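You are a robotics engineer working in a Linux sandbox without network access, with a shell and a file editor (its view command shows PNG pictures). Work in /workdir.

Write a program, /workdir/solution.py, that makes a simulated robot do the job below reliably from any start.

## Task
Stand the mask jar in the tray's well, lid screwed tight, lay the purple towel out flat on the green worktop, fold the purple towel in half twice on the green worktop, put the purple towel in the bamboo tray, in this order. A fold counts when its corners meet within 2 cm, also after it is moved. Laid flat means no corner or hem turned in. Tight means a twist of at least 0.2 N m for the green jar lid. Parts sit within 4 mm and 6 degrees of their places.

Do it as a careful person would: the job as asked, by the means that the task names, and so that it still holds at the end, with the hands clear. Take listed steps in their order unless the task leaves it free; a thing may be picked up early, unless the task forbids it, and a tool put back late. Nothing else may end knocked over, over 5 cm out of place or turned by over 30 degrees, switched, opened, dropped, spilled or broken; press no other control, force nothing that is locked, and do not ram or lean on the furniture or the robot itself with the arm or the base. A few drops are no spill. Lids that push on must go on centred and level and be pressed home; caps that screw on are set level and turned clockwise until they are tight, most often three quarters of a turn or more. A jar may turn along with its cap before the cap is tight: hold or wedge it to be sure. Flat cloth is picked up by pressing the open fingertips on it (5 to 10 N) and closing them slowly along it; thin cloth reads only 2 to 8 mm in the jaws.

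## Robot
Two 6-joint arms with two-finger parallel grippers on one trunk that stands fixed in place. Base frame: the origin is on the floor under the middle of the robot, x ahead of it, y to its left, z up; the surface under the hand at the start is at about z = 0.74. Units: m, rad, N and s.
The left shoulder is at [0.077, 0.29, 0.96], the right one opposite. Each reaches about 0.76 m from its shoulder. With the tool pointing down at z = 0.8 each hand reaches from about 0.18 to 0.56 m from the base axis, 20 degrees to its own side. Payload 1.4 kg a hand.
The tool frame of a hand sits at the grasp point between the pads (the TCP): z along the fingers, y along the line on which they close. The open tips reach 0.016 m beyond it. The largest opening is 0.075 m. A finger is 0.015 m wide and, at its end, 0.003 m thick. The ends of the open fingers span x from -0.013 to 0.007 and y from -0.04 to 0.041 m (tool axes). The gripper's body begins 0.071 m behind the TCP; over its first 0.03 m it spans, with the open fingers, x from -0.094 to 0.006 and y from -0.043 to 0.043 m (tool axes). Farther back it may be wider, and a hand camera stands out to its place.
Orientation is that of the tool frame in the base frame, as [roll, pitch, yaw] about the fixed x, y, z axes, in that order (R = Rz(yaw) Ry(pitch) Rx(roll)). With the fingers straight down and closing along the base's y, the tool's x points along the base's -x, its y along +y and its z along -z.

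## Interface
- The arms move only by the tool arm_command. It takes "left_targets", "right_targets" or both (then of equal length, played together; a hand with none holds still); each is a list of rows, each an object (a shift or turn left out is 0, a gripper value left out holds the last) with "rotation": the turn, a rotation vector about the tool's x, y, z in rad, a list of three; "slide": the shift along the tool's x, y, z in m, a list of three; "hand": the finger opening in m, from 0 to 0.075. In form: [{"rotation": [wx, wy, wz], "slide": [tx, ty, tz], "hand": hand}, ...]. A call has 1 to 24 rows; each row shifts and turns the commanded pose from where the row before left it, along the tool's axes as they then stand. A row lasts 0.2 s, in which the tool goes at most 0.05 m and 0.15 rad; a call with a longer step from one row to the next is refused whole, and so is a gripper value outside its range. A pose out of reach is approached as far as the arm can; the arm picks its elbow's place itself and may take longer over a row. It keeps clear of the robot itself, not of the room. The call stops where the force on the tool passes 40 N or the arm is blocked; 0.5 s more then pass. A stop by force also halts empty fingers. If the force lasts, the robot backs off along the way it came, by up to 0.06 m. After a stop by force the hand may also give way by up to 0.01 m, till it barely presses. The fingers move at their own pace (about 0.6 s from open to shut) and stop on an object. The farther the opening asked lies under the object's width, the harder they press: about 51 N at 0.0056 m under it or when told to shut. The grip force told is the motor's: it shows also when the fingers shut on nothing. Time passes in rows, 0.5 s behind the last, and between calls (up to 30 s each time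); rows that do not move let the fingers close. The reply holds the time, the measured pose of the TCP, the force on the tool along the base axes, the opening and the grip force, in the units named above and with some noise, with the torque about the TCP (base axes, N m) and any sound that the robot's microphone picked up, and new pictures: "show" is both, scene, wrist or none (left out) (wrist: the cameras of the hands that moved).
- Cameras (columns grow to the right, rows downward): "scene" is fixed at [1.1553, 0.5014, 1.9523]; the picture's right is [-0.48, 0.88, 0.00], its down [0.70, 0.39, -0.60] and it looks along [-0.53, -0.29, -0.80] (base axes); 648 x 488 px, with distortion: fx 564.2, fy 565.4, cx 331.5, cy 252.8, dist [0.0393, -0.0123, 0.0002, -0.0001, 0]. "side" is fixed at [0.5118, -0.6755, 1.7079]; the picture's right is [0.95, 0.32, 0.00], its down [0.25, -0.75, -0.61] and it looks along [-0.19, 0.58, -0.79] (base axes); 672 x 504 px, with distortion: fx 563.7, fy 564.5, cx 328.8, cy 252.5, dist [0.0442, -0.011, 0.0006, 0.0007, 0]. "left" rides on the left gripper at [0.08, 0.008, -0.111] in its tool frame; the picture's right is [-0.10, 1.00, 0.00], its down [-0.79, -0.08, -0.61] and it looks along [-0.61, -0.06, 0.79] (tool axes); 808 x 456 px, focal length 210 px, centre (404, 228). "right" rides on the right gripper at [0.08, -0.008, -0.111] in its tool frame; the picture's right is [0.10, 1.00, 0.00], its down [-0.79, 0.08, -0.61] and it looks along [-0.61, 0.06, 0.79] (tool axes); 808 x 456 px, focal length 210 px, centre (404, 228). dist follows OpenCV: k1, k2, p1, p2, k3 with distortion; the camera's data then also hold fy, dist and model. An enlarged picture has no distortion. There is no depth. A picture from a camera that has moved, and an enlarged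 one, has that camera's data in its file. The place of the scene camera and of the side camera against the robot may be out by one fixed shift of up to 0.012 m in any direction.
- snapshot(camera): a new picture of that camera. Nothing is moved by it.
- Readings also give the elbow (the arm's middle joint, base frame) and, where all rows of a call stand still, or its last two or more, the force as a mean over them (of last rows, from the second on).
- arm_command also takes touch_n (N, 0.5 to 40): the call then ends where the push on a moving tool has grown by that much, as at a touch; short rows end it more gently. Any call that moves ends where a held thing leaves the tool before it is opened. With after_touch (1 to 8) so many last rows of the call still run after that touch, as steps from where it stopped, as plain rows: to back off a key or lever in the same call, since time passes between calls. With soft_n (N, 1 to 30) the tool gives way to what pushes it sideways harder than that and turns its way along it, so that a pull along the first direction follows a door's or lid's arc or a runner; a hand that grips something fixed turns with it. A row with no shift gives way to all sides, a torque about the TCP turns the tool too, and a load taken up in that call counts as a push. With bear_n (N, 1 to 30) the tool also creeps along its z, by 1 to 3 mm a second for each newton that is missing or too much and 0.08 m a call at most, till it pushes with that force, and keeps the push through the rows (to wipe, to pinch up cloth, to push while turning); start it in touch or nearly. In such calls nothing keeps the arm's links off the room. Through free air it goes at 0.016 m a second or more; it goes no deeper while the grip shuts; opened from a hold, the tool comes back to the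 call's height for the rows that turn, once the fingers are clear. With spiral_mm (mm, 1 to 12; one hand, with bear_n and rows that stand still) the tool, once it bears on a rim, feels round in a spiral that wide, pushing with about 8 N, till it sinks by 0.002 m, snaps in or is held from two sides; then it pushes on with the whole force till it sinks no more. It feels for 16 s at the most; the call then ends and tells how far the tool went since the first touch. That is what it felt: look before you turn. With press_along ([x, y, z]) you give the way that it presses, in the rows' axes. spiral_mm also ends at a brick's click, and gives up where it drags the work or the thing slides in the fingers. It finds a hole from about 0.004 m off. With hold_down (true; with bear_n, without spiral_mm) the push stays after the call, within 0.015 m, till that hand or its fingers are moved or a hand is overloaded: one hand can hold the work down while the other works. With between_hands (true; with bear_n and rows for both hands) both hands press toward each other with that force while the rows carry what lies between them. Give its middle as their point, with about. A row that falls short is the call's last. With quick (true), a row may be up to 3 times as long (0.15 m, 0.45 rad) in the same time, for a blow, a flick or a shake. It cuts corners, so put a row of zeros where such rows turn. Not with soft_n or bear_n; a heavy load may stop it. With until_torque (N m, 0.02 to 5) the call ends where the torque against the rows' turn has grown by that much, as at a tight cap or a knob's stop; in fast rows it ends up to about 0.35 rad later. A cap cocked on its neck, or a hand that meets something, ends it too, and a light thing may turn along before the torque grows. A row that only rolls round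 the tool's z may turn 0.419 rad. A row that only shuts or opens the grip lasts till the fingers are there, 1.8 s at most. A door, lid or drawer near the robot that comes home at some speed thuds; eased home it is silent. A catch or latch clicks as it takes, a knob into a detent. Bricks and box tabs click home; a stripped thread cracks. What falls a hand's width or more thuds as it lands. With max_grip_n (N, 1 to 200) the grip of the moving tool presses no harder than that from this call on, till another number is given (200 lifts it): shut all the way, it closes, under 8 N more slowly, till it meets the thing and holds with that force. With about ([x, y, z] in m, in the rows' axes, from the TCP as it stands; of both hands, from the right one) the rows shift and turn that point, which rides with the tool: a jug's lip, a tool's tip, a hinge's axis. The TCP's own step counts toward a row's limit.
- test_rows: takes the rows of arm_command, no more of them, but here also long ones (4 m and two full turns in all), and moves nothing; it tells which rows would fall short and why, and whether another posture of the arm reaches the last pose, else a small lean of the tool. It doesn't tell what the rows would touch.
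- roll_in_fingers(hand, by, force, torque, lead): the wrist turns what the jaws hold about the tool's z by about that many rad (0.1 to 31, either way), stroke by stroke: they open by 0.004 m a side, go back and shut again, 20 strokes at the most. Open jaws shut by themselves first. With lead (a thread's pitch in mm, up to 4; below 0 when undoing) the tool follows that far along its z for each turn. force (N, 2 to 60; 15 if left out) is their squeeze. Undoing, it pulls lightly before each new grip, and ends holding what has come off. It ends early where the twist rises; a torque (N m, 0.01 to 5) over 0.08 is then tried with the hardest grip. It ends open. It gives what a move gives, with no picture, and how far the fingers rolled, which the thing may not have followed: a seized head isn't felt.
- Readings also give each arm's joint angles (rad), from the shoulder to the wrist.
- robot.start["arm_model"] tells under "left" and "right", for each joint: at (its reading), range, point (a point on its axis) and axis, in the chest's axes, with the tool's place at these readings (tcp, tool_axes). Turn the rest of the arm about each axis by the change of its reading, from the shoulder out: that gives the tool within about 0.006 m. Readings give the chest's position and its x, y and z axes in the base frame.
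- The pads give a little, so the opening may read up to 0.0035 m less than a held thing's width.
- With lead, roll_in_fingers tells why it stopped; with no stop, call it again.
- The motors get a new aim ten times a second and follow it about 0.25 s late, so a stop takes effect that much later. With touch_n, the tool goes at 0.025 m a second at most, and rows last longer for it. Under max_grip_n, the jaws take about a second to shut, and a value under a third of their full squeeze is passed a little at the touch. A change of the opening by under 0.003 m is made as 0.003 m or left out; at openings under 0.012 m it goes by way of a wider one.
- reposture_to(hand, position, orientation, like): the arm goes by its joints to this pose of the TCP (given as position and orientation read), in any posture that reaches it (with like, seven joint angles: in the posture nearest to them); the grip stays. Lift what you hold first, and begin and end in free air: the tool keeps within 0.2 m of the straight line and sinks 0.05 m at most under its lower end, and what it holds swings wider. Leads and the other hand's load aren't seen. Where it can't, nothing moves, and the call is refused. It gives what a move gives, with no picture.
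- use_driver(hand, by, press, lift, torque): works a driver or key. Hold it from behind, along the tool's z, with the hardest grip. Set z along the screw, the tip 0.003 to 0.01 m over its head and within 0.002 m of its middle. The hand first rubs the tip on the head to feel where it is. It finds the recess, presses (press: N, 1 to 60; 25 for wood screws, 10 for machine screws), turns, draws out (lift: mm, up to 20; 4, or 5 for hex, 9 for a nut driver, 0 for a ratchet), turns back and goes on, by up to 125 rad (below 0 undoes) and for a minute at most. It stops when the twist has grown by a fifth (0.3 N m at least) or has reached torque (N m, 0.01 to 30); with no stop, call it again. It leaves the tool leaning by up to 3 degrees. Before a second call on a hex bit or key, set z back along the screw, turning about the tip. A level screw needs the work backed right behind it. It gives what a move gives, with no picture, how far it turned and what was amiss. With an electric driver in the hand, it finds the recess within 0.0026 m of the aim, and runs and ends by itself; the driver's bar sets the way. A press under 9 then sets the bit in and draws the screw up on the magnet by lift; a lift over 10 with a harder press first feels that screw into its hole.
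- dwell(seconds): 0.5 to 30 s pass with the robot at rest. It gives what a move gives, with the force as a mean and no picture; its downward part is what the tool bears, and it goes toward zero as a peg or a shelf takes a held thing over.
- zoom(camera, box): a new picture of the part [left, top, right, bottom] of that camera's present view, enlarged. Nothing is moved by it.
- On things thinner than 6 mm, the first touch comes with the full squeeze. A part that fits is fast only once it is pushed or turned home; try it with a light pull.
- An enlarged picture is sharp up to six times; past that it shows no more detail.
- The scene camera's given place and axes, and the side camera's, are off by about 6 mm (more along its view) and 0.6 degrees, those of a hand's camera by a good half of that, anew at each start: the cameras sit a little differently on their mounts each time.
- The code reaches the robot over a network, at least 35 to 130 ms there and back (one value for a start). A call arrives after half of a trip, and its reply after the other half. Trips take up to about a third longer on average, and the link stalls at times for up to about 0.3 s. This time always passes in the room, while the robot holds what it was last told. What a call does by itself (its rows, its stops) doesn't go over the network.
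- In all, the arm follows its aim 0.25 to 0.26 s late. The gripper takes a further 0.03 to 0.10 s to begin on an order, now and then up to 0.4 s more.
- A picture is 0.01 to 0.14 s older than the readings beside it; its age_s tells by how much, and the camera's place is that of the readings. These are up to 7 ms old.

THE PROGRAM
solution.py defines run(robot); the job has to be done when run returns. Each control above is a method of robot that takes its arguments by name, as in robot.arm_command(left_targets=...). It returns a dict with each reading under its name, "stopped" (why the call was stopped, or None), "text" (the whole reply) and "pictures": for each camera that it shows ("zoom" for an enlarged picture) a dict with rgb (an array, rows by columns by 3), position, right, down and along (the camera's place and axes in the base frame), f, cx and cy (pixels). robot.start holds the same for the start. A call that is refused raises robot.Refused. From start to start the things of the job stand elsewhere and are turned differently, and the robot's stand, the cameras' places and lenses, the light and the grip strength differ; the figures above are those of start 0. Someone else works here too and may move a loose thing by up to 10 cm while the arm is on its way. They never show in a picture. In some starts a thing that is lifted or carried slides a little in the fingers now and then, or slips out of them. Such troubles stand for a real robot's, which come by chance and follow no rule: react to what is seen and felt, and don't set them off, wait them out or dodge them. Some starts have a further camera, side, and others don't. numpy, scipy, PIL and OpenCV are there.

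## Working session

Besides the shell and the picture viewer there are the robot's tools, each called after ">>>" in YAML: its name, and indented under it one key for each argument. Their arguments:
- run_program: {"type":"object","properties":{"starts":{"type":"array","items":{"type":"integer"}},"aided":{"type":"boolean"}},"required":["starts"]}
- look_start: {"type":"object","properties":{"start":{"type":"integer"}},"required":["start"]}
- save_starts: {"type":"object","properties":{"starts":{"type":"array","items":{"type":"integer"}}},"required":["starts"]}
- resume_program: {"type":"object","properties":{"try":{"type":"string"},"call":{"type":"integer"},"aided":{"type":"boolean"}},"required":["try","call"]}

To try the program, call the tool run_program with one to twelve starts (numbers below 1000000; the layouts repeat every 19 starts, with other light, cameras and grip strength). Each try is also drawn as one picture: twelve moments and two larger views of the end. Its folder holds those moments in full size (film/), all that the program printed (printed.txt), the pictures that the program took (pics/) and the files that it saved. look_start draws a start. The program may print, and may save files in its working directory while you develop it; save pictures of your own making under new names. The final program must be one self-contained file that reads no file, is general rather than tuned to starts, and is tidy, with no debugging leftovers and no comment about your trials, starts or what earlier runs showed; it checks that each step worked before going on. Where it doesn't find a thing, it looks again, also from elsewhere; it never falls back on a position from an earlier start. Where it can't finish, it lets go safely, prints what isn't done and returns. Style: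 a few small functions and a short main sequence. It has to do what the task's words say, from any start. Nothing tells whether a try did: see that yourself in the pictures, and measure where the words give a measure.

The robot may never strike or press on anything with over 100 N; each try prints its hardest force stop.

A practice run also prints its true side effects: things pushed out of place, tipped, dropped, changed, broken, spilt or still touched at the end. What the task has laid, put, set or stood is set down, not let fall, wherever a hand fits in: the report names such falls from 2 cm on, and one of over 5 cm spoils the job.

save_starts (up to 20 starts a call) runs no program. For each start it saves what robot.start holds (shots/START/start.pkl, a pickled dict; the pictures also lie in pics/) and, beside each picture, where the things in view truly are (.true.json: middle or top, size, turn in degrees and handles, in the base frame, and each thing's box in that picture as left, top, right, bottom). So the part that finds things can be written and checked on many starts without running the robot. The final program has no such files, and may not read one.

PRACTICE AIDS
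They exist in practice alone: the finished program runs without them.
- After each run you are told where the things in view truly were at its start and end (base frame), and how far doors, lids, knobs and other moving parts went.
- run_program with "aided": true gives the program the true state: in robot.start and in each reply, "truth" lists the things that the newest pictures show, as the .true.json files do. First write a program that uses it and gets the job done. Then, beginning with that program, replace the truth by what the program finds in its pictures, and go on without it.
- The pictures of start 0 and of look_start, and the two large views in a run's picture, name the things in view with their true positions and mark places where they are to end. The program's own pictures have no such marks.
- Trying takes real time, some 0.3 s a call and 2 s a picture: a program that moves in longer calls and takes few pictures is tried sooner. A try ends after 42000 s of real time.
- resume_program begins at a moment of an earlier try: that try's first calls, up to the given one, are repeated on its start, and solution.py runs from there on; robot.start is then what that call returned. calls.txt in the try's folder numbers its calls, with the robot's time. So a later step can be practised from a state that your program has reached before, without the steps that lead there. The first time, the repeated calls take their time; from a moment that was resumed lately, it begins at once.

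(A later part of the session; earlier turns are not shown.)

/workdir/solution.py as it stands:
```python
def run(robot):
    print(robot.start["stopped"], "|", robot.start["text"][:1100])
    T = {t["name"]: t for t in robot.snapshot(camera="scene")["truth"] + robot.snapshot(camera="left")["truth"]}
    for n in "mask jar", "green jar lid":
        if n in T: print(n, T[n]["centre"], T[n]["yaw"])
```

View /workdir/pics/m454.png

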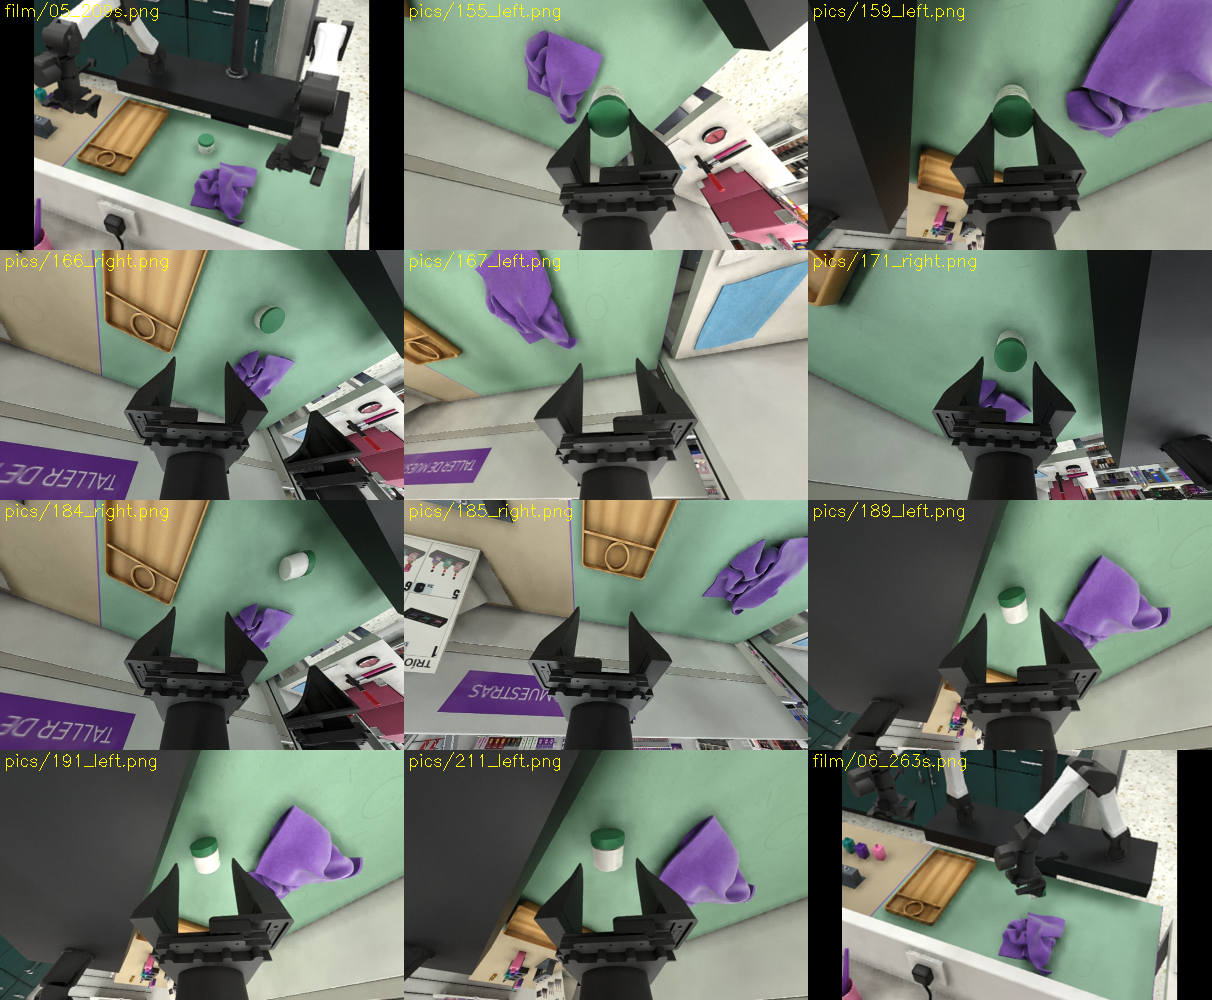

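```bash
cd /workdir/dev; python3 - <<'E'
import glob,numpy as np
for d in sorted(glob.glob('/workdir/runs/147_*')+glob.glob('/workdir/runs/151_*')):
    L=[l.split() for l in open(d+'/calls.txt')];t=np.array([float(l[1]) for l in L]);dt=np.diff(np.r_[0,t])
    c=[(i,round(dt[i],1)) for i in range(15,min(200,len(L))) if L[i][3]=='arm_command' and dt[i]>3.3 and all(L[k][3]=='arm_command' and dt[k]<1.7 for k in range(i-5,i))]
    rp=[int(l[0]) for l in L if l[3]=='reposture_to']
    print(d[-12:],c[:3],rp[:14] if '151' in d[-12:-8] else '')
E
cat > probe4.py <<'E'
def run(robot):
    print("STOP", robot.start["stopped"])
    T = {t["name"]: t for t in robot.snapshot(camera="left")["truth"] + robot.snapshot(camera="scene")["truth"]}
    j, l = T["mask jar"], T["green jar lid"]
    print("SEAT rel", (j["yaw"] - l["yaw"]) % 360, "dz", round(l["centre"][2] - j["centre"][2], 3))
E
cp probe4.py ../solution.py
```

```text
147_start436 [(22, np.float64(3.5)), (41, np.float64(3.9)), (69, np.float64(5.5))] 
147_start437 [(22, np.float64(5.6)), (32, np.float64(5.4)), (46, np.float64(5.4))] 
147_start438 [(50, np.float64(5.5)), (64, np.float64(5.5)), (123, np.float64(4.5))] 
147_start439 [(41, np.float64(5.1)), (50, np.float64(5.5)), (64, np.float64(5.5))] 
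147_start440 [(41, np.float64(5.3)), (50, np.float64(5.5)), (64, np.float64(5.4))] 
147_start441 [(22, np.float64(3.8)), (43, np.float64(5.1)), (52, np.float64(5.5))] 
147_start442 [(22, np.float64(4.9)), (31, np.float64(5.5)), (45, np.float64(5.5))] 
147_start443 [(22, np.float64(5.5)), (32, np.float64(5.5)), (46, np.float64(5.4))] 
147_start444 [(27, np.float64(3.4)), (36, np.float64(5.6)), (50, np.float64(5.5))] 
147_start445 [(22, np.float64(5.6)), (32, np.float64(5.5)), (46, np.float64(5.5))] 
147_start446 [(23, np.float64(5.7)), (45, np.float64(5.5)), (59, np.float64(5.6))] 
147_start447 [(22, np.float64(5.2)), (31, np.float64(5.5)), (45, np.float64(5.5))] 
151_start448 [(22, np.float64(4.0)), (43, np.float64(5.5)), (53, np.float64(5.4))] []
151_start449 [(94, np.float64(4.7)), (113, np.float64(5.5)), (123, np.float64(5.4))] [590, 592, 1950, 1953]
151_start450 [(25, np.float64(5.6)), (34, np.float64(5.8)), (48, np.float64(5.5))] []
151_start451 [(41, np.float64(5.6)), (51, np.float64(5.5)), (65, np.float64(5.5))] []
151_start452 [(22, np.float64(4.0)), (41, np.float64(5.5)), (87, np.float64(5.6))] [239, 245]
151_start453 [(25, np.float64(5.5)), (35, np.float64(5.4)), (49, np.float64(5.5))] [68, 70, 157, 159]
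151_start454 [(22, np.float64(5.1)), (43, np.float64(5.5)), (52, np.float64(5.5))] [152, 154, 229, 231, 260, 262, 291, 293, 322, 324]
151_start455 [(41, np.float64(3.9)), (69, np.float64(5.5)), (83, np.float64(5.4))] [168, 170]
151_start456 [(22, np.float64(5.5)), (32, np.float64(5.5)), (46, np.float64(5.4))] [570, 572]
151_start457 [(22, np.float64(3.8)), (50, np.float64(4.7)), (59, np.float64(5.6))] []
151_start458 [(41, np.float64(5.2)), (50, np.float64(5.5)), (64, np.float64(5.7))] [181, 208]
151_start459 [(41, np.float64(4.7)), (50, np.float64(5.5)), (64, np.float64(5.5))] [402, 407, 412, 415, 419]
```

>>> resume_program:
  try: "151_start454"
  call: 52
  aided: true

```text
start 454: the program ran to its end; ended at 89 s after 2 calls; force stops 0; side effects: fa lid is still touched; picture: runs/153_start454/film.png
truly, at the start (base frame, m): mask jar middle [0.545, 0.267, 0.764], turned -86.0 degrees; green jar lid middle [0.253, 0.324, 0.747], turned 68.0 degrees; purple towel middle [0.439, 0.132, 0.765], its own corners [[0.364, 0.059, 0.743], [0.528, 0.044, 0.743], [0.533, 0.218, 0.766], [0.354, 0.078, 0.773]], 26% lying open; green worktop top [0.435, 0.038, 0.74], turned -90.0 degrees; tray top [0.301, -0.298, 0.745], turned -90.0 degrees; bamboo tray middle [0.337, -0.298, 0.753], turned -90.0 degrees; tester wipe middle [0.404, 0.567, 0.804], its own corners [[0.373, 0.6, 0.803], [0.375, 0.54, 0.803], [0.435, 0.534, 0.803], [0.433, 0.594, 0.803]], 100% lying open; compact lid middle [0.305, 0.62, 0.814], turned to -0.0 degrees (shut 0.0, open 115.0); blush compact middle [0.305, 0.62, 0.805], turned -90.0 degrees
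truly, at the end (base frame, m): mask jar middle [0.456, 0.31, 0.764], turned -158.0 degrees; green jar lid middle [0.456, 0.31, 0.789], turned 161.0 degrees; purple towel middle [0.439, 0.132, 0.765], its own corners [[0.364, 0.059, 0.743], [0.528, 0.044, 0.743], [0.533, 0.218, 0.766], [0.354, 0.078, 0.773]], 26% lying open; green worktop top [0.435, 0.038, 0.74], turned -90.0 degrees; tray top [0.301, -0.298, 0.745], turned -90.0 degrees; tester wipe middle [0.404, 0.567, 0.804], its own corners [[0.373, 0.6, 0.803], [0.375, 0.54, 0.803], [0.435, 0.534, 0.803], [0.433, 0.594, 0.803]], 100% lying open; bamboo tray middle [0.337, -0.298, 0.753], turned -90.0 degrees; pink scent flask middle [0.275, -0.583, 0.774], turned -85.0 degrees; atomiser pump middle [0.425, -0.603, 0.782], turned -90.0 degrees; purple scent flask middle [0.291, -0.653, 0.774], turned -87.0 degrees; atomiser pump middle [0.425, -0.653, 0.782], turned -90.0 degrees; glass cloth middle [0.538, 0.638, 0.803], its own corners [[0.459, 0.71, 0.804], [0.467, 0.562, 0.803], [0.614, 0.567, 0.803], [0.606, 0.715, 0.803]], 100% lying open; blush compact middle [0.305, 0.62, 0.805], turned -90.0 degrees; compact lid middle [0.305, 0.62, 0.814], turned to -0.0 degrees (shut 0.0, open 115.0); pump holder middle [0.425, -0.653, 0.769], turned -90.0 degrees; atomiser pump middle [0.425, -0.703, 0.782], turned -90.0 degrees
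truly, parts that move: compact lid turns from 0 (shut) to 115 (open) degrees: -0 at the start, -0 to -0 on the way, -0 at the end
STOP None
SEAT rel 41.0 dz 0.025
```

>>> resume_program:
  try: "151_start453"
  call: 35
  aided: true

```text
start 453: the program ran to its end; ended at 60 s after 2 calls; force stops 0; side effects: fa lid is still touched; picture: runs/154_start453/film.png
truly, at the start (base frame, m): mask jar middle [0.365, 0.344, 0.764], turned -161.0 degrees; green jar lid middle [0.238, 0.479, 0.747], turned -127.0 degrees; purple towel middle [0.407, 0.213, 0.765], its own corners [[0.326, 0.16, 0.743], [0.48, 0.102, 0.743], [0.52, 0.29, 0.743], [0.307, 0.196, 0.777]], 27% lying open; green worktop top [0.435, 0.088, 0.74], turned -90.0 degrees; tray top [0.301, -0.248, 0.745], turned -90.0 degrees; bamboo tray middle [0.337, -0.248, 0.753], turned -90.0 degrees; tester wipe middle [0.404, 0.617, 0.804], its own corners [[0.373, 0.65, 0.803], [0.375, 0.59, 0.803], [0.435, 0.584, 0.803], [0.433, 0.644, 0.803]], 100% lying open; compact lid middle [0.305, 0.67, 0.814], turned to -0.0 degrees (shut 0.0, open 115.0)
truly, at the end (base frame, m): mask jar middle [0.368, 0.344, 0.764], turned -161.0 degrees; green jar lid middle [0.368, 0.344, 0.789], turned -25.0 degrees; purple towel middle [0.407, 0.213, 0.765], its own corners [[0.326, 0.16, 0.743], [0.48, 0.102, 0.743], [0.52, 0.29, 0.743], [0.307, 0.196, 0.777]], 27% lying open; green worktop top [0.435, 0.088, 0.74], turned -90.0 degrees; tray top [0.301, -0.248, 0.745], turned -90.0 degrees; pink scent flask middle [0.275, -0.533, 0.774], turned -85.0 degrees; tester wipe middle [0.404, 0.617, 0.804], its own corners [[0.373, 0.65, 0.803], [0.375, 0.59, 0.803], [0.435, 0.584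, 0.803], [0.433, 0.644, 0.803]], 100% lying open; atomiser pump middle [0.425, -0.553, 0.782], turned -90.0 degrees; purple scent flask middle [0.291, -0.603, 0.774], turned -87.0 degrees; bamboo tray middle [0.337, -0.248, 0.753], turned -90.0 degrees; atomiser pump middle [0.425, -0.603, 0.782], turned -90.0 degrees; pump holder middle [0.425, -0.603, 0.769], turned -90.0 degrees; blush compact middle [0.305, 0.67, 0.805], turned -90.0 degrees; compact lid middle [0.305, 0.67, 0.814], turned to -0.0 degrees (shut 0.0, open 115.0); teal scent flask middle [0.283, -0.672, 0.774], turned -97.0 degrees; atomiser pump middle [0.425, -0.653, 0.782], turned -90.0 degrees
truly, parts that move: compact lid turns from 0 (shut) to 115 (open) degrees: -0 at the start, -0 to -0 on the way, -0 at the end
STOP None
SEAT rel 224.0 dz 0.025
```

>>> resume_program:
  try: "151_start455"
  call: 69
  aided: true

```text
start 455: the program ran to its end; ended at 115 s after 2 calls; force stops 0; side effects: fa lid is still touched; picture: runs/155_start455/film.png
truly, at the start (base frame, m): mask jar middle [0.497, 0.258, 0.764], turned 128.0 degrees; green jar lid middle [0.583, 0.413, 0.747], turned -122.0 degrees; purple towel middle [0.464, 0.122, 0.765], its own corners [[0.378, 0.099, 0.743], [0.499, -0.004, 0.743], [0.568, 0.149, 0.743], [0.366, 0.103, 0.778]], 26% lying open; green worktop top [0.435, 0.038, 0.74], turned -90.0 degrees; tray top [0.301, -0.298, 0.745], turned -90.0 degrees; compact lid middle [0.305, 0.62, 0.814], turned to -0.0 degrees (shut 0.0, open 115.0); blush compact middle [0.305, 0.62, 0.805], turned -90.0 degrees; tester wipe middle [0.404, 0.567, 0.804], its own corners [[0.373, 0.6, 0.803], [0.375, 0.54, 0.803], [0.435, 0.534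, 0.803], [0.433, 0.594, 0.803]], 100% lying open; stray mascara middle [0.395, 0.68, 0.86], turned 0.0 degrees; tester brush middle [0.338, 0.737, 0.808], turned 86.0 degrees; bamboo tray middle [0.337, -0.298, 0.753], turned -90.0 degrees; tester brush middle [0.338, 0.777, 0.808], turned 86.0 degrees; glass cloth middle [0.538, 0.638, 0.803], its own corners [[0.459, 0.71, 0.804], [0.467, 0.562, 0.803], [0.614, 0.567, 0.803], [0.606, 0.715, 0.803]], 100% lying open
truly, at the end (base frame, m): mask jar middle [0.45, 0.312, 0.764], turned 127.0 degrees; green jar lid middle [0.45, 0.312, 0.789], turned -38.0 degrees; purple towel middle [0.464, 0.122, 0.765], its own corners [[0.378, 0.099, 0.743], [0.499, -0.004, 0.743], [0.568, 0.149, 0.743], [0.366, 0.103, 0.778]], 26% lying open; green worktop top [0.435, 0.038, 0.74], turned -90.0 degrees; tray top [0.301, -0.298, 0.745], turned -90.0 degrees; tester wipe middle [0.404, 0.567, 0.804], its own corners [[0.373, 0.6, 0.803], [0.375, 0.54, 0.803], [0.435, 0.534, 0.803], [0.433, 0.594, 0.803]], 100% lying open; bamboo tray middle [0.337, -0.298, 0.753], turned -90.0 degrees; pink scent flask middle [0.275, -0.583, 0.774], turned -85.0 degrees; atomiser pump middle [0.425, -0.603, 0.782], turned -90.0 degrees; purple scent flask middle [0.291, -0.653, 0.774], turned -87.0 degrees; glass cloth middle [0.538, 0.638, 0.803], its own corners [[0.459, 0.71, 0.804], [0.467, 0.562, 0.803], [0.614, 0.567, 0.803], [0.606, 0.715, 0.803]], 100% lying open; atomiser pump middle [0.425, -0.653, 0.782], turned -90.0 degrees; blush compact middle [0.305, 0.62, 0.805], turned -90.0 degrees; compact lid middle [0.305, 0.62, 0.814], turned to -0.0 degrees (shut 0.0, open 115.0); pump holder middle [0.425, -0.653, 0.769], turned -90.0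 degrees; stray mascara middle [0.395, 0.68, 0.86], turned 0.0 degrees
truly, parts that move: compact lid turns from 0 (shut) to 115 (open) degrees: -0 at the start, -0 to -0 on the way, -0 at the end
STOP None
SEAT rel 165.0 dz 0.025
```

>>> resume_program:
  try: "151_start453"
  call: 66
  aided: true

```text
start 453: the program ran to its end; ended at 112 s after 2 calls; force stops 0; side effects: fa lid is still touched; picture: runs/156_start453/film.png
truly, at the start (base frame, m): mask jar middle [0.365, 0.344, 0.764], turned -161.0 degrees; green jar lid middle [0.238, 0.479, 0.747], turned -127.0 degrees; purple towel middle [0.407, 0.213, 0.765], its own corners [[0.326, 0.16, 0.743], [0.48, 0.102, 0.743], [0.52, 0.29, 0.743], [0.307, 0.196, 0.777]], 27% lying open; green worktop top [0.435, 0.088, 0.74], turned -90.0 degrees; tray top [0.301, -0.248, 0.745], turned -90.0 degrees; bamboo tray middle [0.337, -0.248, 0.753], turned -90.0 degrees; tester wipe middle [0.404, 0.617, 0.804], its own corners [[0.373, 0.65, 0.803], [0.375, 0.59, 0.803], [0.435, 0.584, 0.803], [0.433, 0.644, 0.803]], 100% lying open; compact lid middle [0.305, 0.67, 0.814], turned to -0.0 degrees (shut 0.0, open 115.0)
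truly, at the end (base frame, m): mask jar middle [0.35, 0.243, 0.93], turned -151.0 degrees; green jar lid middle [0.35, 0.243, 0.952], turned 14.0 degrees; purple towel middle [0.407, 0.213, 0.765], its own corners [[0.326, 0.16, 0.743], [0.48, 0.102, 0.743], [0.52, 0.29, 0.743], [0.307, 0.196, 0.777]], 27% lying open; green worktop top [0.435, 0.088, 0.74], turned -90.0 degrees; tray top [0.301, -0.248, 0.745], turned -90.0 degrees; pink scent flask middle [0.275, -0.533, 0.774], turned -85.0 degrees; atomiser pump middle [0.425, -0.553, 0.782], turned -90.0 degrees; purple scent flask middle [0.291, -0.603, 0.774], turned -87.0 degrees; bamboo tray middle [0.337, -0.248, 0.753], turned -90.0 degrees; atomiser pump middle [0.425, -0.603, 0.782], turned -90.0 degrees; pump holder middle [0.425, -0.603, 0.769], turned -90.0 degrees; atomiser pump middle [0.425, -0.653, 0.782], turned -90.0 degrees; teal scent flask middle [0.283, -0.672, 0.774], turned -97.0 degrees; tester wipe middle [0.404, 0.617, 0.804], its own corners [[0.373, 0.65, 0.803], [0.375, 0.59, 0.803], [0.435, 0.584, 0.803], [0.433, 0.644, 0.803]], 100% lying open
truly, parts that move: compact lid turns from 0 (shut) to 115 (open) degrees: -0 at the start, -0 to -0 on the way, -0 at the end
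STOP None
SEAT rel 195.0 dz 0.022
```

```bash
cd /workdir/runs; f(){ echo $1; sed -n "$2p" 151_start$1/calls.txt | tr '\n' ';' | sed 's/ s arm_command/a/g; s/ s snapshot/S/g; s/ s zoom/Z/g; s/ s reposture_to/R/g'; echo; }; f 452 78,112; f 453 62,70; f 453 150,159; f 455 161,170; f 459 394,419; f 450 325,362
```

```text
452
78 135.4a;79 137.8a;80 141.6a;81 141.7S;82 141.8Z;83 143.1a;84 144.3a;85 145.6a;86 147.1a;87 148.3a;88 153.9a;89 154.9a;90 155.0S;91 155.1Z;92 156.9a;93 158.1a;94 159.3a;95 160.5a;96 161.8a;97 163.2a;98 168.7a;99 169.7a;100 170.8a;101 171.8a;102 173.0a;103 178.5a;104 179.7a;105 179.8S;106 180.0Z;107 181.3a;108 182.5a;109 183.7a;110 185.3a;111 186.7a;112 192.2a;
453
62 105.6a;63 106.8a;64 108.3a;65 109.5a;66 111.2a;67 112.0a;68 112.8R;69 113.5a;70 114.3R;
453
150 221.6a;151 222.7a;152 223.9a;153 225.4a;154 226.6a;155 229.2a;156 229.9a;157 230.7R;158 231.5a;159 232.2R;
455
161 242.2a;162 243.3a;163 244.5a;164 246.0a;165 247.2a;166 249.9a;167 250.7a;168 251.5R;169 252.2a;170 253.0R;
459
394 742.5a;395 744.9a;396 746.5 s test_rows;397 751.6a;398 753.4a;399 754.3a;400 755.2a;401 756.4a;402 757.2R;403 758.8a;404 759.8a;405 760.6a;406 761.4a;407 762.2R;408 763.4a;409 764.1a;410 764.9a;411 766.1a;412 766.9R;413 767.6a;414 768.4a;415 769.3R;416 770.2a;417 771.0a;418 772.2a;419 773.0R;
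450
325 454.5Z;326 458.2a;327 460.5a;328 463.0a;329 467.1a;330 468.5a;331 474.0a;332 474.9a;333 476.1a;334 479.6a;335 481.9a;336 484.4a;337 487.9a;338 489.4a;339 493.0a;340 498.4a;341 499.7a;342 502.2a;343 505.2a;344 507.5a;345 510.0a;346 513.9a;347 515.4a;348 517.0a;349 518.3a;350 521.8a;351 524.0a;352 526.5a;353 529.3a;354 529.4S;355 529.5Z;356 530.4a;357 532.3a;358 535.0a;359 537.3a;360 539.8a;361 541.1a;362 541.9a;
```

```bash
cd /workdir/dev; cat > probe4.py <<'E'
def run(robot):
    print("STOP", robot.start["stopped"], [l[:260] for l in robot.start["text"].split("\n") if "approached" in l][:1])
    T = {t["name"]: t for t in robot.snapshot(camera="left")["truth"] + robot.snapshot(camera="scene")["truth"]}
    if "mask jar" in T and "green jar lid" in T:
        j, l = T["mask jar"], T["green jar lid"]
        print("SEAT rel", (j["yaw"] - l["yaw"]) % 360, "dz", round(l["centre"][2] - j["centre"][2], 3))
E
cp probe4.py ../solution.py
```

```text
(no output)
```

>>> resume_program:
  try: "151_start450"
  call: 34
  aided: true

```text
start 450: the program ran to its end; ended at 62 s after 2 calls; force stops 0; side effects: fa lid is still touched; picture: runs/157_start450/film.png
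truly, at the start (base frame, m): mask jar middle [0.328, 0.376, 0.764], turned -78.0 degrees; green jar lid middle [0.495, 0.354, 0.747], turned 57.0 degrees; purple towel middle [0.368, 0.01, 0.766], its own corners [[0.296, -0.061, 0.743], [0.461, -0.083, 0.743], [0.45, 0.109, 0.743], [0.284, -0.035, 0.769]], 26% lying open; green worktop top [0.435, -0.012, 0.74], turned -90.0 degrees; tray top [0.301, -0.348, 0.745], turned -90.0 degrees; compact lid middle [0.305, 0.57, 0.814], turned to -0.0 degrees (shut 0.0, open 115.0); blush compact middle [0.305, 0.57, 0.805], turned -90.0 degrees; tester wipe middle [0.404, 0.517, 0.804], its own corners [[0.373, 0.55, 0.803], [0.375, 0.49, 0.803], [0.435, 0.484, 0.803], [0.433, 0.544, 0.803]], 100% lying open; stray mascara middle [0.395, 0.63, 0.86], turned 0.0 degrees; tester brush middle [0.338, 0.687, 0.808], turned 86.0 degrees; bamboo tray middle [0.337, -0.348, 0.753], turned -90.0 degrees; tester brush middle [0.338, 0.727, 0.808], turned 86.0 degrees; glass cloth middle [0.538, 0.588, 0.803], its own corners [[0.459, 0.66, 0.804], [0.467, 0.512, 0.803], [0.614, 0.517, 0.803], [0.606, 0.665, 0.803]], 100% lying open
truly, at the end (base frame, m): mask jar middle [0.328, 0.375, 0.764], turned -78.0 degrees; green jar lid middle [0.327, 0.375, 0.789], turned 160.0 degrees; purple towel middle [0.368, 0.01, 0.766], its own corners [[0.296, -0.061, 0.743], [0.461, -0.083, 0.743], [0.45, 0.109, 0.743], [0.284, -0.035, 0.769]], 26% lying open; green worktop top [0.435, -0.012, 0.74], turned -90.0 degrees; tray top [0.301, -0.348, 0.745], turned -90.0 degrees; tester wipe middle [0.404, 0.517, 0.804], its own corners [[0.373, 0.55, 0.803], [0.375, 0.49, 0.803], [0.435, 0.484, 0.803], [0.433, 0.544, 0.803]], 100% lying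 open; blush compact middle [0.305, 0.57, 0.805], turned -90.0 degrees; compact lid middle [0.305, 0.57, 0.814], turned to -0.0 degrees (shut 0.0, open 115.0); bamboo tray middle [0.337, -0.348, 0.753], turned -90.0 degrees; stray mascara middle [0.395, 0.63, 0.86], turned 0.0 degrees; glass cloth middle [0.538, 0.588, 0.803], its own corners [[0.459, 0.66, 0.804], [0.467, 0.512, 0.803], [0.614, 0.517, 0.803], [0.606, 0.665, 0.803]], 100% lying open; tester brush middle [0.338, 0.687, 0.808], turned 86.0 degrees; pink scent flask middle [0.275, -0.633, 0.774], turned -85.0 degrees; atomiser pump middle [0.425, -0.653, 0.782], turned -90.0 degrees; tester brush middle [0.338, 0.727, 0.808], turned 86.0 degrees; purple scent flask middle [0.291, -0.703, 0.774], turned -87.0 degrees
truly, parts that move: compact lid turns from 0 (shut) to 115 (open) degrees: -0 at the start, -0 to -0 on the way, -0 at the end
STOP None []
SEAT rel 122.0 dz 0.025
```

>>> resume_program:
  try: "151_start451"
  call: 51
  aided: true

```text
start 451: the program ran to its end; ended at 88 s after 2 calls; force stops 0; side effects: fa lid is still touched; picture: runs/158_start451/film.png
truly, at the start (base frame, m): mask jar middle [0.506, 0.336, 0.764], turned 11.0 degrees; green jar lid middle [0.432, 0.227, 0.747], turned -24.0 degrees; purple towel middle [0.466, 0.062, 0.762], its own corners [[0.374, 0.005, 0.743], [0.54, -0.039, 0.743], [0.602, 0.11, 0.743], [0.375, 0.006, 0.769]], 27% lying open; green worktop top [0.535, -0.012, 0.74], turned -90.0 degrees; tray top [0.401, -0.348, 0.745], turned -90.0 degrees; compact lid middle [0.405, 0.57, 0.814], turned to -0.0 degrees (shut 0.0, open 115.0); blush compact middle [0.405, 0.57, 0.805], turned -90.0 degrees; tester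 wipe middle [0.504, 0.517, 0.804], its own corners [[0.473, 0.55, 0.803], [0.475, 0.49, 0.803], [0.535, 0.484, 0.803], [0.533, 0.544, 0.803]], 100% lying open; stray mascara middle [0.495, 0.63, 0.86], turned 0.0 degrees; tester brush middle [0.438, 0.687, 0.808], turned 86.0 degrees; bamboo tray middle [0.437, -0.348, 0.753], turned -90.0 degrees; tester brush middle [0.438, 0.727, 0.808], turned 86.0 degrees; glass cloth middle [0.638, 0.588, 0.803], its own corners [[0.559, 0.66, 0.804], [0.567, 0.512, 0.803], [0.714, 0.517, 0.803], [0.706, 0.665, 0.803]], 100% lying open
truly, at the end (base frame, m): mask jar middle [0.436, 0.334, 0.764], turned 11.0 degrees; green jar lid middle [0.435, 0.334, 0.789], turned 87.0 degrees; purple towel middle [0.466, 0.062, 0.762], its own corners [[0.374, 0.005, 0.743], [0.54, -0.039, 0.743], [0.602, 0.11, 0.743], [0.375, 0.006, 0.769]], 27% lying open; green worktop top [0.535, -0.012, 0.74], turned -90.0 degrees; tray top [0.401, -0.348, 0.745], turned -90.0 degrees; tester wipe middle [0.504, 0.517, 0.804], its own corners [[0.473, 0.55, 0.803], [0.475, 0.49, 0.803], [0.535, 0.484, 0.803], [0.533, 0.544, 0.803]], 100% lying open; blush compact middle [0.405, 0.57, 0.805], turned -90.0 degrees; compact lid middle [0.405, 0.57, 0.814], turned to -0.0 degrees (shut 0.0, open 115.0); bamboo tray middle [0.437, -0.348, 0.753], turned -90.0 degrees; stray mascara middle [0.495, 0.63, 0.86], turned 0.0 degrees; glass cloth middle [0.638, 0.588, 0.803], its own corners [[0.559, 0.66, 0.804], [0.567, 0.512, 0.803], [0.714, 0.517, 0.803], [0.706, 0.665, 0.803]], 100% lying open; pink scent flask middle [0.375, -0.633, 0.774], turned -85.0 degrees; tester brush middle [0.438, 0.687, 0.808], turned 86.0 degrees; purple scent flask middle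 [0.391, -0.703, 0.774], turned -87.0 degrees; tester brush middle [0.438, 0.727, 0.808], turned 86.0 degrees; atomiser pump middle [0.525, -0.653, 0.782], turned -90.0 degrees
truly, parts that move: compact lid turns from 0 (shut) to 115 (open) degrees: -0 at the start, -0 to -0 on the way, -0 at the end
STOP None []
SEAT rel 284.0 dz 0.025
```

>>> resume_program:
  try: "151_start452"
  call: 97
  aided: true

```text
start 452: the program ran to its end; ended at 164 s after 2 calls; force stops 0; side effects: fa lid is still touched; picture: runs/159_start452/film.png
truly, at the start (base frame, m): mask jar middle [0.674, 0.35, 0.764], turned -63.0 degrees; green jar lid middle [0.506, 0.318, 0.747], turned 99.0 degrees; purple towel middle [0.498, 0.033, 0.764], its own corners [[0.412, 0.013, 0.743], [0.532, -0.09, 0.743], [0.633, 0.034, 0.759], [0.398, 0.012, 0.777]], 27% lying open; green worktop top [0.535, 0.038, 0.74], turned -90.0 degrees; tray top [0.401, -0.298, 0.745], turned -90.0 degrees; compact lid middle [0.405, 0.62, 0.814], turned to -0.0 degrees (shut 0.0, open 115.0); blush compact middle [0.405, 0.62, 0.805], turned -90.0 degrees; tester wipe middle [0.504, 0.567, 0.804], its own corners [[0.473, 0.6, 0.803], [0.475, 0.54, 0.803], [0.535, 0.534, 0.803], [0.533, 0.594, 0.803]], 100% lying open; stray mascara middle [0.495, 0.68, 0.86], turned 0.0 degrees; tester brush middle [0.438, 0.737, 0.808], turned 86.0 degrees; bamboo tray middle [0.437, -0.298, 0.753], turned -90.0 degrees; tester brush middle [0.438, 0.777, 0.808], turned 86.0 degrees
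truly, at the end (base frame, m): mask jar middle [0.442, 0.429, 0.764], turned -59.0 degrees; green jar lid middle [0.442, 0.429, 0.789], turned -147.0 degrees; purple towel middle [0.498, 0.033, 0.764], its own corners [[0.412, 0.013, 0.743], [0.532, -0.09, 0.743], [0.633, 0.034, 0.759], [0.398, 0.012, 0.777]], 27% lying open; green worktop top [0.535, 0.038, 0.74], turned -90.0 degrees; tray top [0.401, -0.298, 0.745], turned -90.0 degrees; tester wipe middle [0.504, 0.567, 0.804], its own corners [[0.473, 0.6, 0.803], [0.475, 0.54, 0.803], [0.535, 0.534, 0.803], [0.533, 0.594, 0.803]], 100% lying open; blush compact middle [0.405, 0.62, 0.805], turned -90.0 degrees; compact lid middle [0.405, 0.62, 0.814], turned to -0.0 degrees (shut 0.0, open 115.0); stray mascara middle [0.495, 0.68, 0.86], turned 0.0 degrees; glass cloth middle [0.638, 0.638, 0.803], its own corners [[0.559, 0.71, 0.804], [0.567, 0.562, 0.803], [0.714, 0.567, 0.803], [0.706, 0.715, 0.803]], 100% lying open; pink scent flask middle [0.375, -0.583, 0.774], turned -85.0 degrees; tester brush middle [0.438, 0.737, 0.808], turned 86.0 degrees; bamboo tray middle [0.437, -0.298, 0.753], turned -90.0 degrees; purple scent flask middle [0.391, -0.653, 0.774], turned -87.0 degrees; tester brush middle [0.438, 0.777, 0.808], turned 86.0 degrees; atomiser pump middle [0.525, -0.603, 0.782], turned -90.0 degrees
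truly, parts that move: compact lid turns from 0 (shut) to 115 (open) degrees: -0 at the start, -0 to -0 on the way, -0 at the end
STOP None []
SEAT rel 88.0 dz 0.025
```

>>> resume_program:
  try: "151_start456"
  call: 32
  aided: true

```text
start 456: the program ran to its end; ended at 61 s after 2 calls; force stops 0; side effects: fa lid is still touched; picture: runs/160_start456/film.png
truly, at the start (base frame, m): mask jar middle [0.412, 0.37, 0.764], turned 0.0 degrees; green jar lid middle [0.506, 0.371, 0.747], turned 146.0 degrees; purple towel middle [0.357, 0.093, 0.764], its own corners [[0.27, 0.072, 0.743], [0.391, -0.031, 0.743], [0.471, 0.134, 0.743], [0.257, 0.111, 0.765]], 26% lying open; green worktop top [0.435, -0.012, 0.74], turned -90.0 degrees; tray top [0.301, -0.348, 0.745], turned -90.0 degrees; bamboo tray middle [0.337, -0.348, 0.753], turned -90.0 degrees
truly, at the end (base frame, m): mask jar middle [0.413, 0.37, 0.764], turned 0.0 degrees; green jar lid middle [0.412, 0.37, 0.789], turned -65.0 degrees; purple towel middle [0.357, 0.093, 0.764], its own corners [[0.27, 0.072, 0.743], [0.391, -0.031, 0.743], [0.471, 0.134, 0.743], [0.257, 0.111, 0.765]], 26% lying open; green worktop top [0.435, -0.012, 0.74], turned -90.0 degrees; tray top [0.301, -0.348, 0.745], turned -90.0 degrees; tester wipe middle [0.404, 0.517, 0.804], its own corners [[0.373, 0.55, 0.803], [0.375, 0.49, 0.803], [0.435, 0.484, 0.803], [0.433, 0.544, 0.803]], 100% lying open; blush compact middle [0.305, 0.57, 0.805], turned -90.0 degrees; compact lid middle [0.305, 0.57, 0.814], turned to -0.0 degrees (shut 0.0, open 115.0); glass cloth middle [0.538, 0.588, 0.803], its own corners [[0.459, 0.66, 0.804], [0.467, 0.512, 0.803], [0.614, 0.517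, 0.803], [0.606, 0.665, 0.803]], 100% lying open; bamboo tray middle [0.337, -0.348, 0.753], turned -90.0 degrees; stray mascara middle [0.395, 0.63, 0.86], turned 0.0 degrees; pink scent flask middle [0.275, -0.633, 0.774], turned -85.0 degrees; tester brush middle [0.338, 0.687, 0.808], turned 86.0 degrees; atomiser pump middle [0.425, -0.653, 0.782], turned -90.0 degrees; tester brush middle [0.338, 0.727, 0.808], turned 86.0 degrees; purple scent flask middle [0.291, -0.703, 0.774], turned -87.0 degrees
truly, parts that move: compact lid turns from 0 (shut) to 115 (open) degrees: -0 at the start, -0 to -0 on the way, -0 at the end
STOP None []
SEAT rel 65.0 dz 0.025
```

>>> resume_program:
  try: "151_start457"
  call: 59
  aided: true

```text
start 457: the program ran to its end; ended at 101 s after 2 calls; force stops 0; side effects: fa lid is still touched; picture: runs/161_start457/film.png
truly, at the start (base frame, m): mask jar middle [0.62, 0.358, 0.764], turned 161.0 degrees; green jar lid middle [0.433, 0.34, 0.747], turned 95.0 degrees; purple towel middle [0.547, 0.082, 0.763], its own corners [[0.455, 0.028, 0.743], [0.62, -0.02, 0.743], [0.675, 0.13, 0.743], [0.455, 0.035, 0.776]], 27% lying open; green worktop top [0.585, 0.038, 0.74], turned -90.0 degrees; tray top [0.451, -0.298, 0.745], turned -90.0 degrees; compact lid middle [0.455, 0.62, 0.814], turned to -0.0 degrees (shut 0.0, open 115.0); blush compact middle [0.455, 0.62, 0.805], turned -90.0 degrees; tester wipe middle [0.554, 0.567, 0.804], its own corners [[0.523, 0.6, 0.803], [0.525, 0.54, 0.803], [0.585, 0.534, 0.803], [0.583, 0.594, 0.803]], 100% lying open; stray mascara middle [0.545, 0.68, 0.86], turned 0.0 degrees; bamboo tray middle [0.487, -0.298, 0.753], turned -90.0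 degrees; tester brush middle [0.488, 0.737, 0.808], turned 86.0 degrees; tester brush middle [0.488, 0.777, 0.808], turned 86.0 degrees
truly, at the end (base frame, m): mask jar middle [0.46, 0.254, 0.764], turned 148.0 degrees; green jar lid middle [0.46, 0.254, 0.789], turned 165.0 degrees; purple towel middle [0.547, 0.082, 0.763], its own corners [[0.455, 0.028, 0.743], [0.62, -0.02, 0.743], [0.675, 0.13, 0.743], [0.455, 0.035, 0.776]], 27% lying open; green worktop top [0.585, 0.038, 0.74], turned -90.0 degrees; tray top [0.451, -0.298, 0.745], turned -90.0 degrees; pink scent flask middle [0.425, -0.583, 0.774], turned -85.0 degrees; tester wipe middle [0.554, 0.567, 0.804], its own corners [[0.523, 0.6, 0.803], [0.525, 0.54, 0.803], [0.585, 0.534, 0.803], [0.583, 0.594, 0.803]], 100% lying open; bamboo tray middle [0.487, -0.298, 0.753], turned -90.0 degrees; purple scent flask middle [0.441, -0.653, 0.774], turned -87.0 degrees; blush compact middle [0.455, 0.62, 0.805], turned -90.0 degrees; compact lid middle [0.455, 0.62, 0.814], turned to -0.0 degrees (shut 0.0, open 115.0); atomiser pump middle [0.575, -0.603, 0.782], turned -90.0 degrees; teal scent flask middle [0.433, -0.722, 0.774], turned -97.0 degrees; atomiser pump middle [0.575, -0.653, 0.782], turned -90.0 degrees; stray mascara middle [0.545, 0.68, 0.86], turned 0.0 degrees; pump holder middle [0.575, -0.653, 0.769], turned -90.0 degrees
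truly, parts that move: compact lid turns from 0 (shut) to 115 (open) degrees: -0 at the start, -0 to -0 on the way, -0 at the end
STOP None []
SEAT rel 343.0 dz 0.025
```

>>> resume_program:
  try: "151_start458"
  call: 50
  aided: true

```text
start 458: the program ran to its end; ended at 89 s after 2 calls; force stops 0; side effects: fa lid is still touched; picture: runs/162_start458/film.png
truly, at the start (base frame, m): mask jar middle [0.554, 0.383, 0.764], turned -53.0 degrees; green jar lid middle [0.461, 0.219, 0.747], turned -75.0 degrees; purple towel middle [0.354, 0.099, 0.764], its own corners [[0.278, 0.022, 0.743], [0.45, 0.011, 0.743], [0.445, 0.189, 0.754], [0.276, 0.038, 0.772]], 27% lying open; green worktop top [0.435, -0.012, 0.74], turned -90.0 degrees; tray top [0.301, -0.348, 0.745], turned -90.0 degrees; compact lid middle [0.305, 0.57, 0.814], turned to -0.0 degrees (shut 0.0, open 115.0); blush compact middle [0.305, 0.57, 0.805], turned -90.0 degrees; tester wipe middle [0.404, 0.517, 0.804], its own corners [[0.373, 0.55, 0.803], [0.375, 0.49, 0.803], [0.435, 0.484, 0.803], [0.433, 0.544, 0.803]], 100% lying open; stray mascara middle [0.395, 0.63, 0.86], turned 0.0 degrees; tester brush middle [0.338, 0.687, 0.808], turned 86.0 degrees; bamboo tray middle [0.337, -0.348, 0.753], turned -90.0 degrees; tester brush middle [0.338, 0.727, 0.808], turned 86.0 degrees; glass cloth middle [0.538, 0.588, 0.803], its own corners [[0.459, 0.66, 0.804], [0.467, 0.512, 0.803], [0.614, 0.517, 0.803], [0.606, 0.665, 0.803]], 100% lying open
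truly, at the end (base frame, m): mask jar middle [0.453, 0.363, 0.764], turned -54.0 degrees; green jar lid middle [0.453, 0.363, 0.789], turned -4.0 degrees; purple towel middle [0.354, 0.099, 0.764], its own corners [[0.278, 0.022, 0.743], [0.45, 0.011, 0.743], [0.445, 0.189, 0.754], [0.276, 0.038, 0.772]], 27% lying open; green worktop top [0.435, -0.012, 0.74], turned -90.0 degrees; tray top [0.301, -0.348, 0.745], turned -90.0 degrees; tester wipe middle [0.404, 0.517, 0.804], its own corners [[0.373, 0.55, 0.803], [0.375, 0.49, 0.803], [0.435, 0.484, 0.803], [0.433, 0.544, 0.803]], 100% lying open; glass cloth middle [0.538, 0.588, 0.803], its own corners [[0.459, 0.66, 0.804], [0.467, 0.512, 0.803], [0.614, 0.517, 0.803], [0.606, 0.665, 0.803]], 100% lying open; blush compact middle [0.305, 0.57, 0.805], turned -90.0 degrees; compact lid middle [0.305, 0.57, 0.814], turned to -0.0 degrees (shut 0.0, open 115.0); bamboo tray middle [0.337, -0.348, 0.753], turned -90.0 degrees; stray mascara middle [0.395, 0.63, 0.86], turned 0.0 degrees; pink scent flask middle [0.275, -0.633, 0.774], turned -85.0 degrees; tester brush middle [0.338, 0.687, 0.808], turned 86.0 degrees; atomiser pump middle [0.425, -0.653, 0.782], turned -90.0 degrees; purple scent flask middle [0.291, -0.703, 0.774], turned -87.0 degrees; tester brush middle [0.338, 0.727, 0.808], turned 86.0 degrees
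truly, parts that move: compact lid turns from 0 (shut) to 115 (open) degrees: -0 at the start, -0 to -0 on the way, -0 at the end
STOP None []
SEAT rel 310.0 dz 0.025
```

>>> resume_program:
  try: "151_start459"
  call: 50
  aided: true

```text
start 459: the program ran to its end; ended at 87 s after 2 calls; force stops 0; side effects: fa lid is still touched; picture: runs/163_start459/film.png
truly, at the start (base frame, m): mask jar middle [0.559, 0.282, 0.764], turned 117.0 degrees; green jar lid middle [0.297, 0.427, 0.747], turned 39.0 degrees; purple towel middle [0.525, 0.118, 0.764], its own corners [[0.438, 0.046, 0.743], [0.606, 0.015, 0.743], [0.593, 0.191, 0.762], [0.436, 0.079, 0.773]], 26% lying open; green worktop top [0.535, 0.038, 0.74], turned -90.0 degrees; tray top [0.401, -0.298, 0.745], turned -90.0 degrees; compact lid middle [0.405, 0.62, 0.814], turned to -0.0 degrees (shut 0.0, open 115.0); blush compact middle [0.405, 0.62, 0.805], turned -90.0 degrees; tester wipe middle [0.504, 0.567, 0.804], its own corners [[0.473, 0.6, 0.803], [0.475, 0.54, 0.803], [0.535, 0.534, 0.803], [0.533, 0.594, 0.803]], 100% lying open; stray mascara middle [0.495, 0.68, 0.86], turned 0.0 degrees; tester brush middle [0.438, 0.737, 0.808], turned 86.0 degrees; bamboo tray middle [0.437, -0.298, 0.753], turned -90.0 degrees; tester brush middle [0.438, 0.777, 0.808], turned 86.0 degrees
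truly, at the end (base frame, m): mask jar middle [0.439, 0.289, 0.764], turned 117.0 degrees; green jar lid middle [0.439, 0.289, 0.789], turned 122.0 degrees; purple towel middle [0.525, 0.118, 0.764], its own corners [[0.438, 0.046, 0.743], [0.606, 0.015, 0.743], [0.593, 0.191, 0.762], [0.436, 0.079, 0.773]], 26% lying open; green worktop top [0.535, 0.038, 0.74], turned -90.0 degrees; tray top [0.401, -0.298, 0.745], turned -90.0 degrees; tester wipe middle [0.504, 0.567, 0.804], its own corners [[0.473, 0.6, 0.803], [0.475, 0.54, 0.803], [0.535, 0.534, 0.803], [0.533, 0.594, 0.803]], 100% lying open; pink scent flask middle [0.375, -0.583, 0.774], turned -85.0 degrees; bamboo tray middle [0.437, -0.298, 0.753], turned -90.0 degrees; blush compact middle [0.405, 0.62, 0.805], turned -90.0 degrees; compact lid middle [0.405, 0.62, 0.814], turned to -0.0 degrees (shut 0.0, open 115.0); purple scent flask middle [0.391, -0.653, 0.774], turned -87.0 degrees; atomiser pump middle [0.525, -0.603, 0.782], turned -90.0 degrees; teal scent flask middle [0.383, -0.722, 0.774], turned -97.0 degrees; atomiser pump middle [0.525, -0.653, 0.782], turned -90.0 degrees; stray mascara middle [0.495, 0.68, 0.86], turned 0.0 degrees; glass cloth middle [0.638, 0.638, 0.803], its own corners [[0.559, 0.71, 0.804], [0.567, 0.562, 0.803], [0.714, 0.567, 0.803], [0.706, 0.715, 0.803]], 100% lying open
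truly, parts that move: compact lid turns from 0 (shut) to 115 (open) degrees: -0 at the start, -0 to -0 on the way, -0 at the end
STOP None []
SEAT rel 355.0 dz 0.025
```

>>> resume_program:
  try: "151_start448"
  call: 53
  aided: true

```text
start 448: the program ran to its end; ended at 89 s after 2 calls; force stops 0; side effects: fa lid is still touched; picture: runs/164_start448/film.png
truly, at the start (base frame, m): mask jar middle [0.498, 0.17, 0.764], turned 72.0 degrees; green jar lid middle [0.252, 0.165, 0.747], turned -137.0 degrees; purple towel middle [0.394, 0.081, 0.764], its own corners [[0.312, 0.024, 0.743], [0.472, -0.017, 0.743], [0.531, 0.095, 0.743], [0.301, 0.04, 0.759]], 26% lying open; green worktop top [0.435, -0.062, 0.74], turned -90.0 degrees; tray top [0.301, -0.397, 0.745], turned -90.0 degrees; compact lid middle [0.305, 0.52, 0.814], turned to -0.0 degrees (shut 0.0, open 115.0); blush compact middle [0.305, 0.52, 0.805], turned -90.0 degrees; tester wipe middle [0.404, 0.467, 0.804], its own corners [[0.373, 0.5, 0.803], [0.375, 0.44, 0.803], [0.435, 0.434, 0.803], [0.433, 0.494, 0.803]], 100% lying open; stray mascara middle [0.395, 0.58, 0.86], turned 0.0 degrees; tester brush middle [0.338, 0.637, 0.808], turned 86.0 degrees; tester brush middle [0.338, 0.677, 0.808], turned 86.0 degrees; glass cloth middle [0.538, 0.538, 0.803], its own corners [[0.459, 0.61, 0.804], [0.467, 0.462, 0.803], [0.614, 0.467, 0.803], [0.606, 0.615, 0.803]], 100% lying open; bamboo tray middle [0.337, -0.397, 0.753], turned -90.0 degrees
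truly, at the end (base frame, m): mask jar middle [0.439, 0.25, 0.764], turned 37.0 degrees; green jar lid middle [0.439, 0.25, 0.789], turned -15.0 degrees; purple towel middle [0.394, 0.081, 0.764], its own corners [[0.312, 0.024, 0.743], [0.472, -0.017, 0.743], [0.531, 0.095, 0.743], [0.301, 0.04, 0.759]], 26% lying open; green worktop top [0.435, -0.062, 0.74], turned -90.0 degrees; tray top [0.301, -0.397, 0.745], turned -90.0 degrees; tester wipe middle [0.404, 0.467, 0.804], its own corners [[0.373, 0.5, 0.803], [0.375, 0.44, 0.803], [0.435, 0.434, 0.803], [0.433, 0.494, 0.803]], 100% lying open; bamboo tray middle [0.337, -0.397, 0.753], turned -90.0 degrees; blush compact middle [0.305, 0.52, 0.805], turned -90.0 degrees; compact lid middle [0.305, 0.52, 0.814], turned to -0.0 degrees (shut 0.0, open 115.0); glass cloth middle [0.538, 0.538, 0.803], its own corners [[0.459, 0.61, 0.804], [0.467, 0.462, 0.803], [0.614, 0.467, 0.803], [0.606, 0.615, 0.803]], 100% lying open; stray mascara middle [0.395, 0.58, 0.86], turned 0.0 degrees; pink scent flask middle [0.275, -0.683, 0.774], turned -85.0 degrees; atomiser pump middle [0.425, -0.703, 0.782], turned -90.0 degrees; tester brush middle [0.338, 0.637, 0.808], turned 86.0 degrees; purple scent flask middle [0.291, -0.753, 0.774], turned -87.0 degrees; atomiser pump middle [0.425, -0.753, 0.782], turned -90.0 degrees
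truly, parts that move: compact lid turns from 0 (shut) to 115 (open) degrees: -0 at the start, -0 to -0 on the way, -0 at the end
STOP None []
SEAT rel 52.0 dz 0.025
```

>>> resume_program:
  try: "151_start449"
  call: 123
  aided: true

```text
start 449: the program ran to its end; ended at 133 s after 2 calls; force stops 0; side effects: fa lid is still touched; picture: runs/165_start449/film.png
truly, at the start (base frame, m): mask jar middle [0.484, 0.354, 0.764], turned 58.0 degrees; green jar lid middle [0.19, 0.397, 0.747], turned -4.0 degrees; purple towel middle [0.372, 0.141, 0.764], its own corners [[0.296, 0.06, 0.743], [0.467, 0.053, 0.743], [0.499, 0.21, 0.747], [0.288, 0.091, 0.762]], 26% lying open; green worktop top [0.435, 0.038, 0.74], turned -90.0 degrees; tray top [0.301, -0.298, 0.745], turned -90.0 degrees; bamboo tray middle [0.337, -0.298, 0.753], turned -90.0 degrees; tester wipe middle [0.404, 0.567, 0.804], its own corners [[0.373, 0.6, 0.803], [0.375, 0.54, 0.803], [0.435, 0.534, 0.803], [0.433, 0.594, 0.803]], 100% lying open; compact lid middle [0.305, 0.62, 0.814], turned to -0.0 degrees (shut 0.0, open 115.0); blush compact middle [0.305, 0.62, 0.805], turned -90.0 degrees
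truly, at the end (base frame, m): mask jar middle [0.459, 0.365, 0.764], turned 59.0 degrees; green jar lid middle [0.459, 0.365, 0.789], turned 148.0 degrees; purple towel middle [0.372, 0.141, 0.764], its own corners [[0.296, 0.06, 0.743], [0.467, 0.053, 0.743], [0.499, 0.21, 0.747], [0.288, 0.091, 0.762]], 26% lying open; green worktop top [0.435, 0.038, 0.74], turned -90.0 degrees; tray top [0.301, -0.298, 0.745], turned -90.0 degrees; tester wipe middle [0.404, 0.567, 0.804], its own corners [[0.373, 0.6, 0.803], [0.375, 0.54, 0.803], [0.435, 0.534, 0.803], [0.433, 0.594, 0.803]], 100% lying open; bamboo tray middle [0.337, -0.298, 0.753], turned -90.0 degrees; pink scent flask middle [0.275, -0.583, 0.774], turned -85.0 degrees; glass cloth middle [0.538, 0.638, 0.803], its own corners [[0.459, 0.71, 0.804], [0.467, 0.562, 0.803], [0.614, 0.567, 0.803], [0.606, 0.715, 0.803]], 100% lying open; blush compact middle [0.305, 0.62, 0.805], turned -90.0 degrees; compact lid middle [0.305, 0.62, 0.814], turned to -0.0 degrees (shut 0.0, open 115.0); atomiser pump middle [0.425, -0.603, 0.782], turned -90.0 degrees; stray mascara middle [0.395, 0.68, 0.86], turned 0.0 degrees; purple scent flask middle [0.291, -0.653, 0.774], turned -87.0 degrees; atomiser pump middle [0.425, -0.653, 0.782], turned -90.0 degrees; pump holder middle [0.425, -0.653, 0.769], turned -90.0 degrees
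truly, parts that move: compact lid turns from 0 (shut) to 115 (open) degrees: -0 at the start, -0 to -0 on the way, -0 at the end
STOP None []
SEAT rel 271.0 dz 0.025
```

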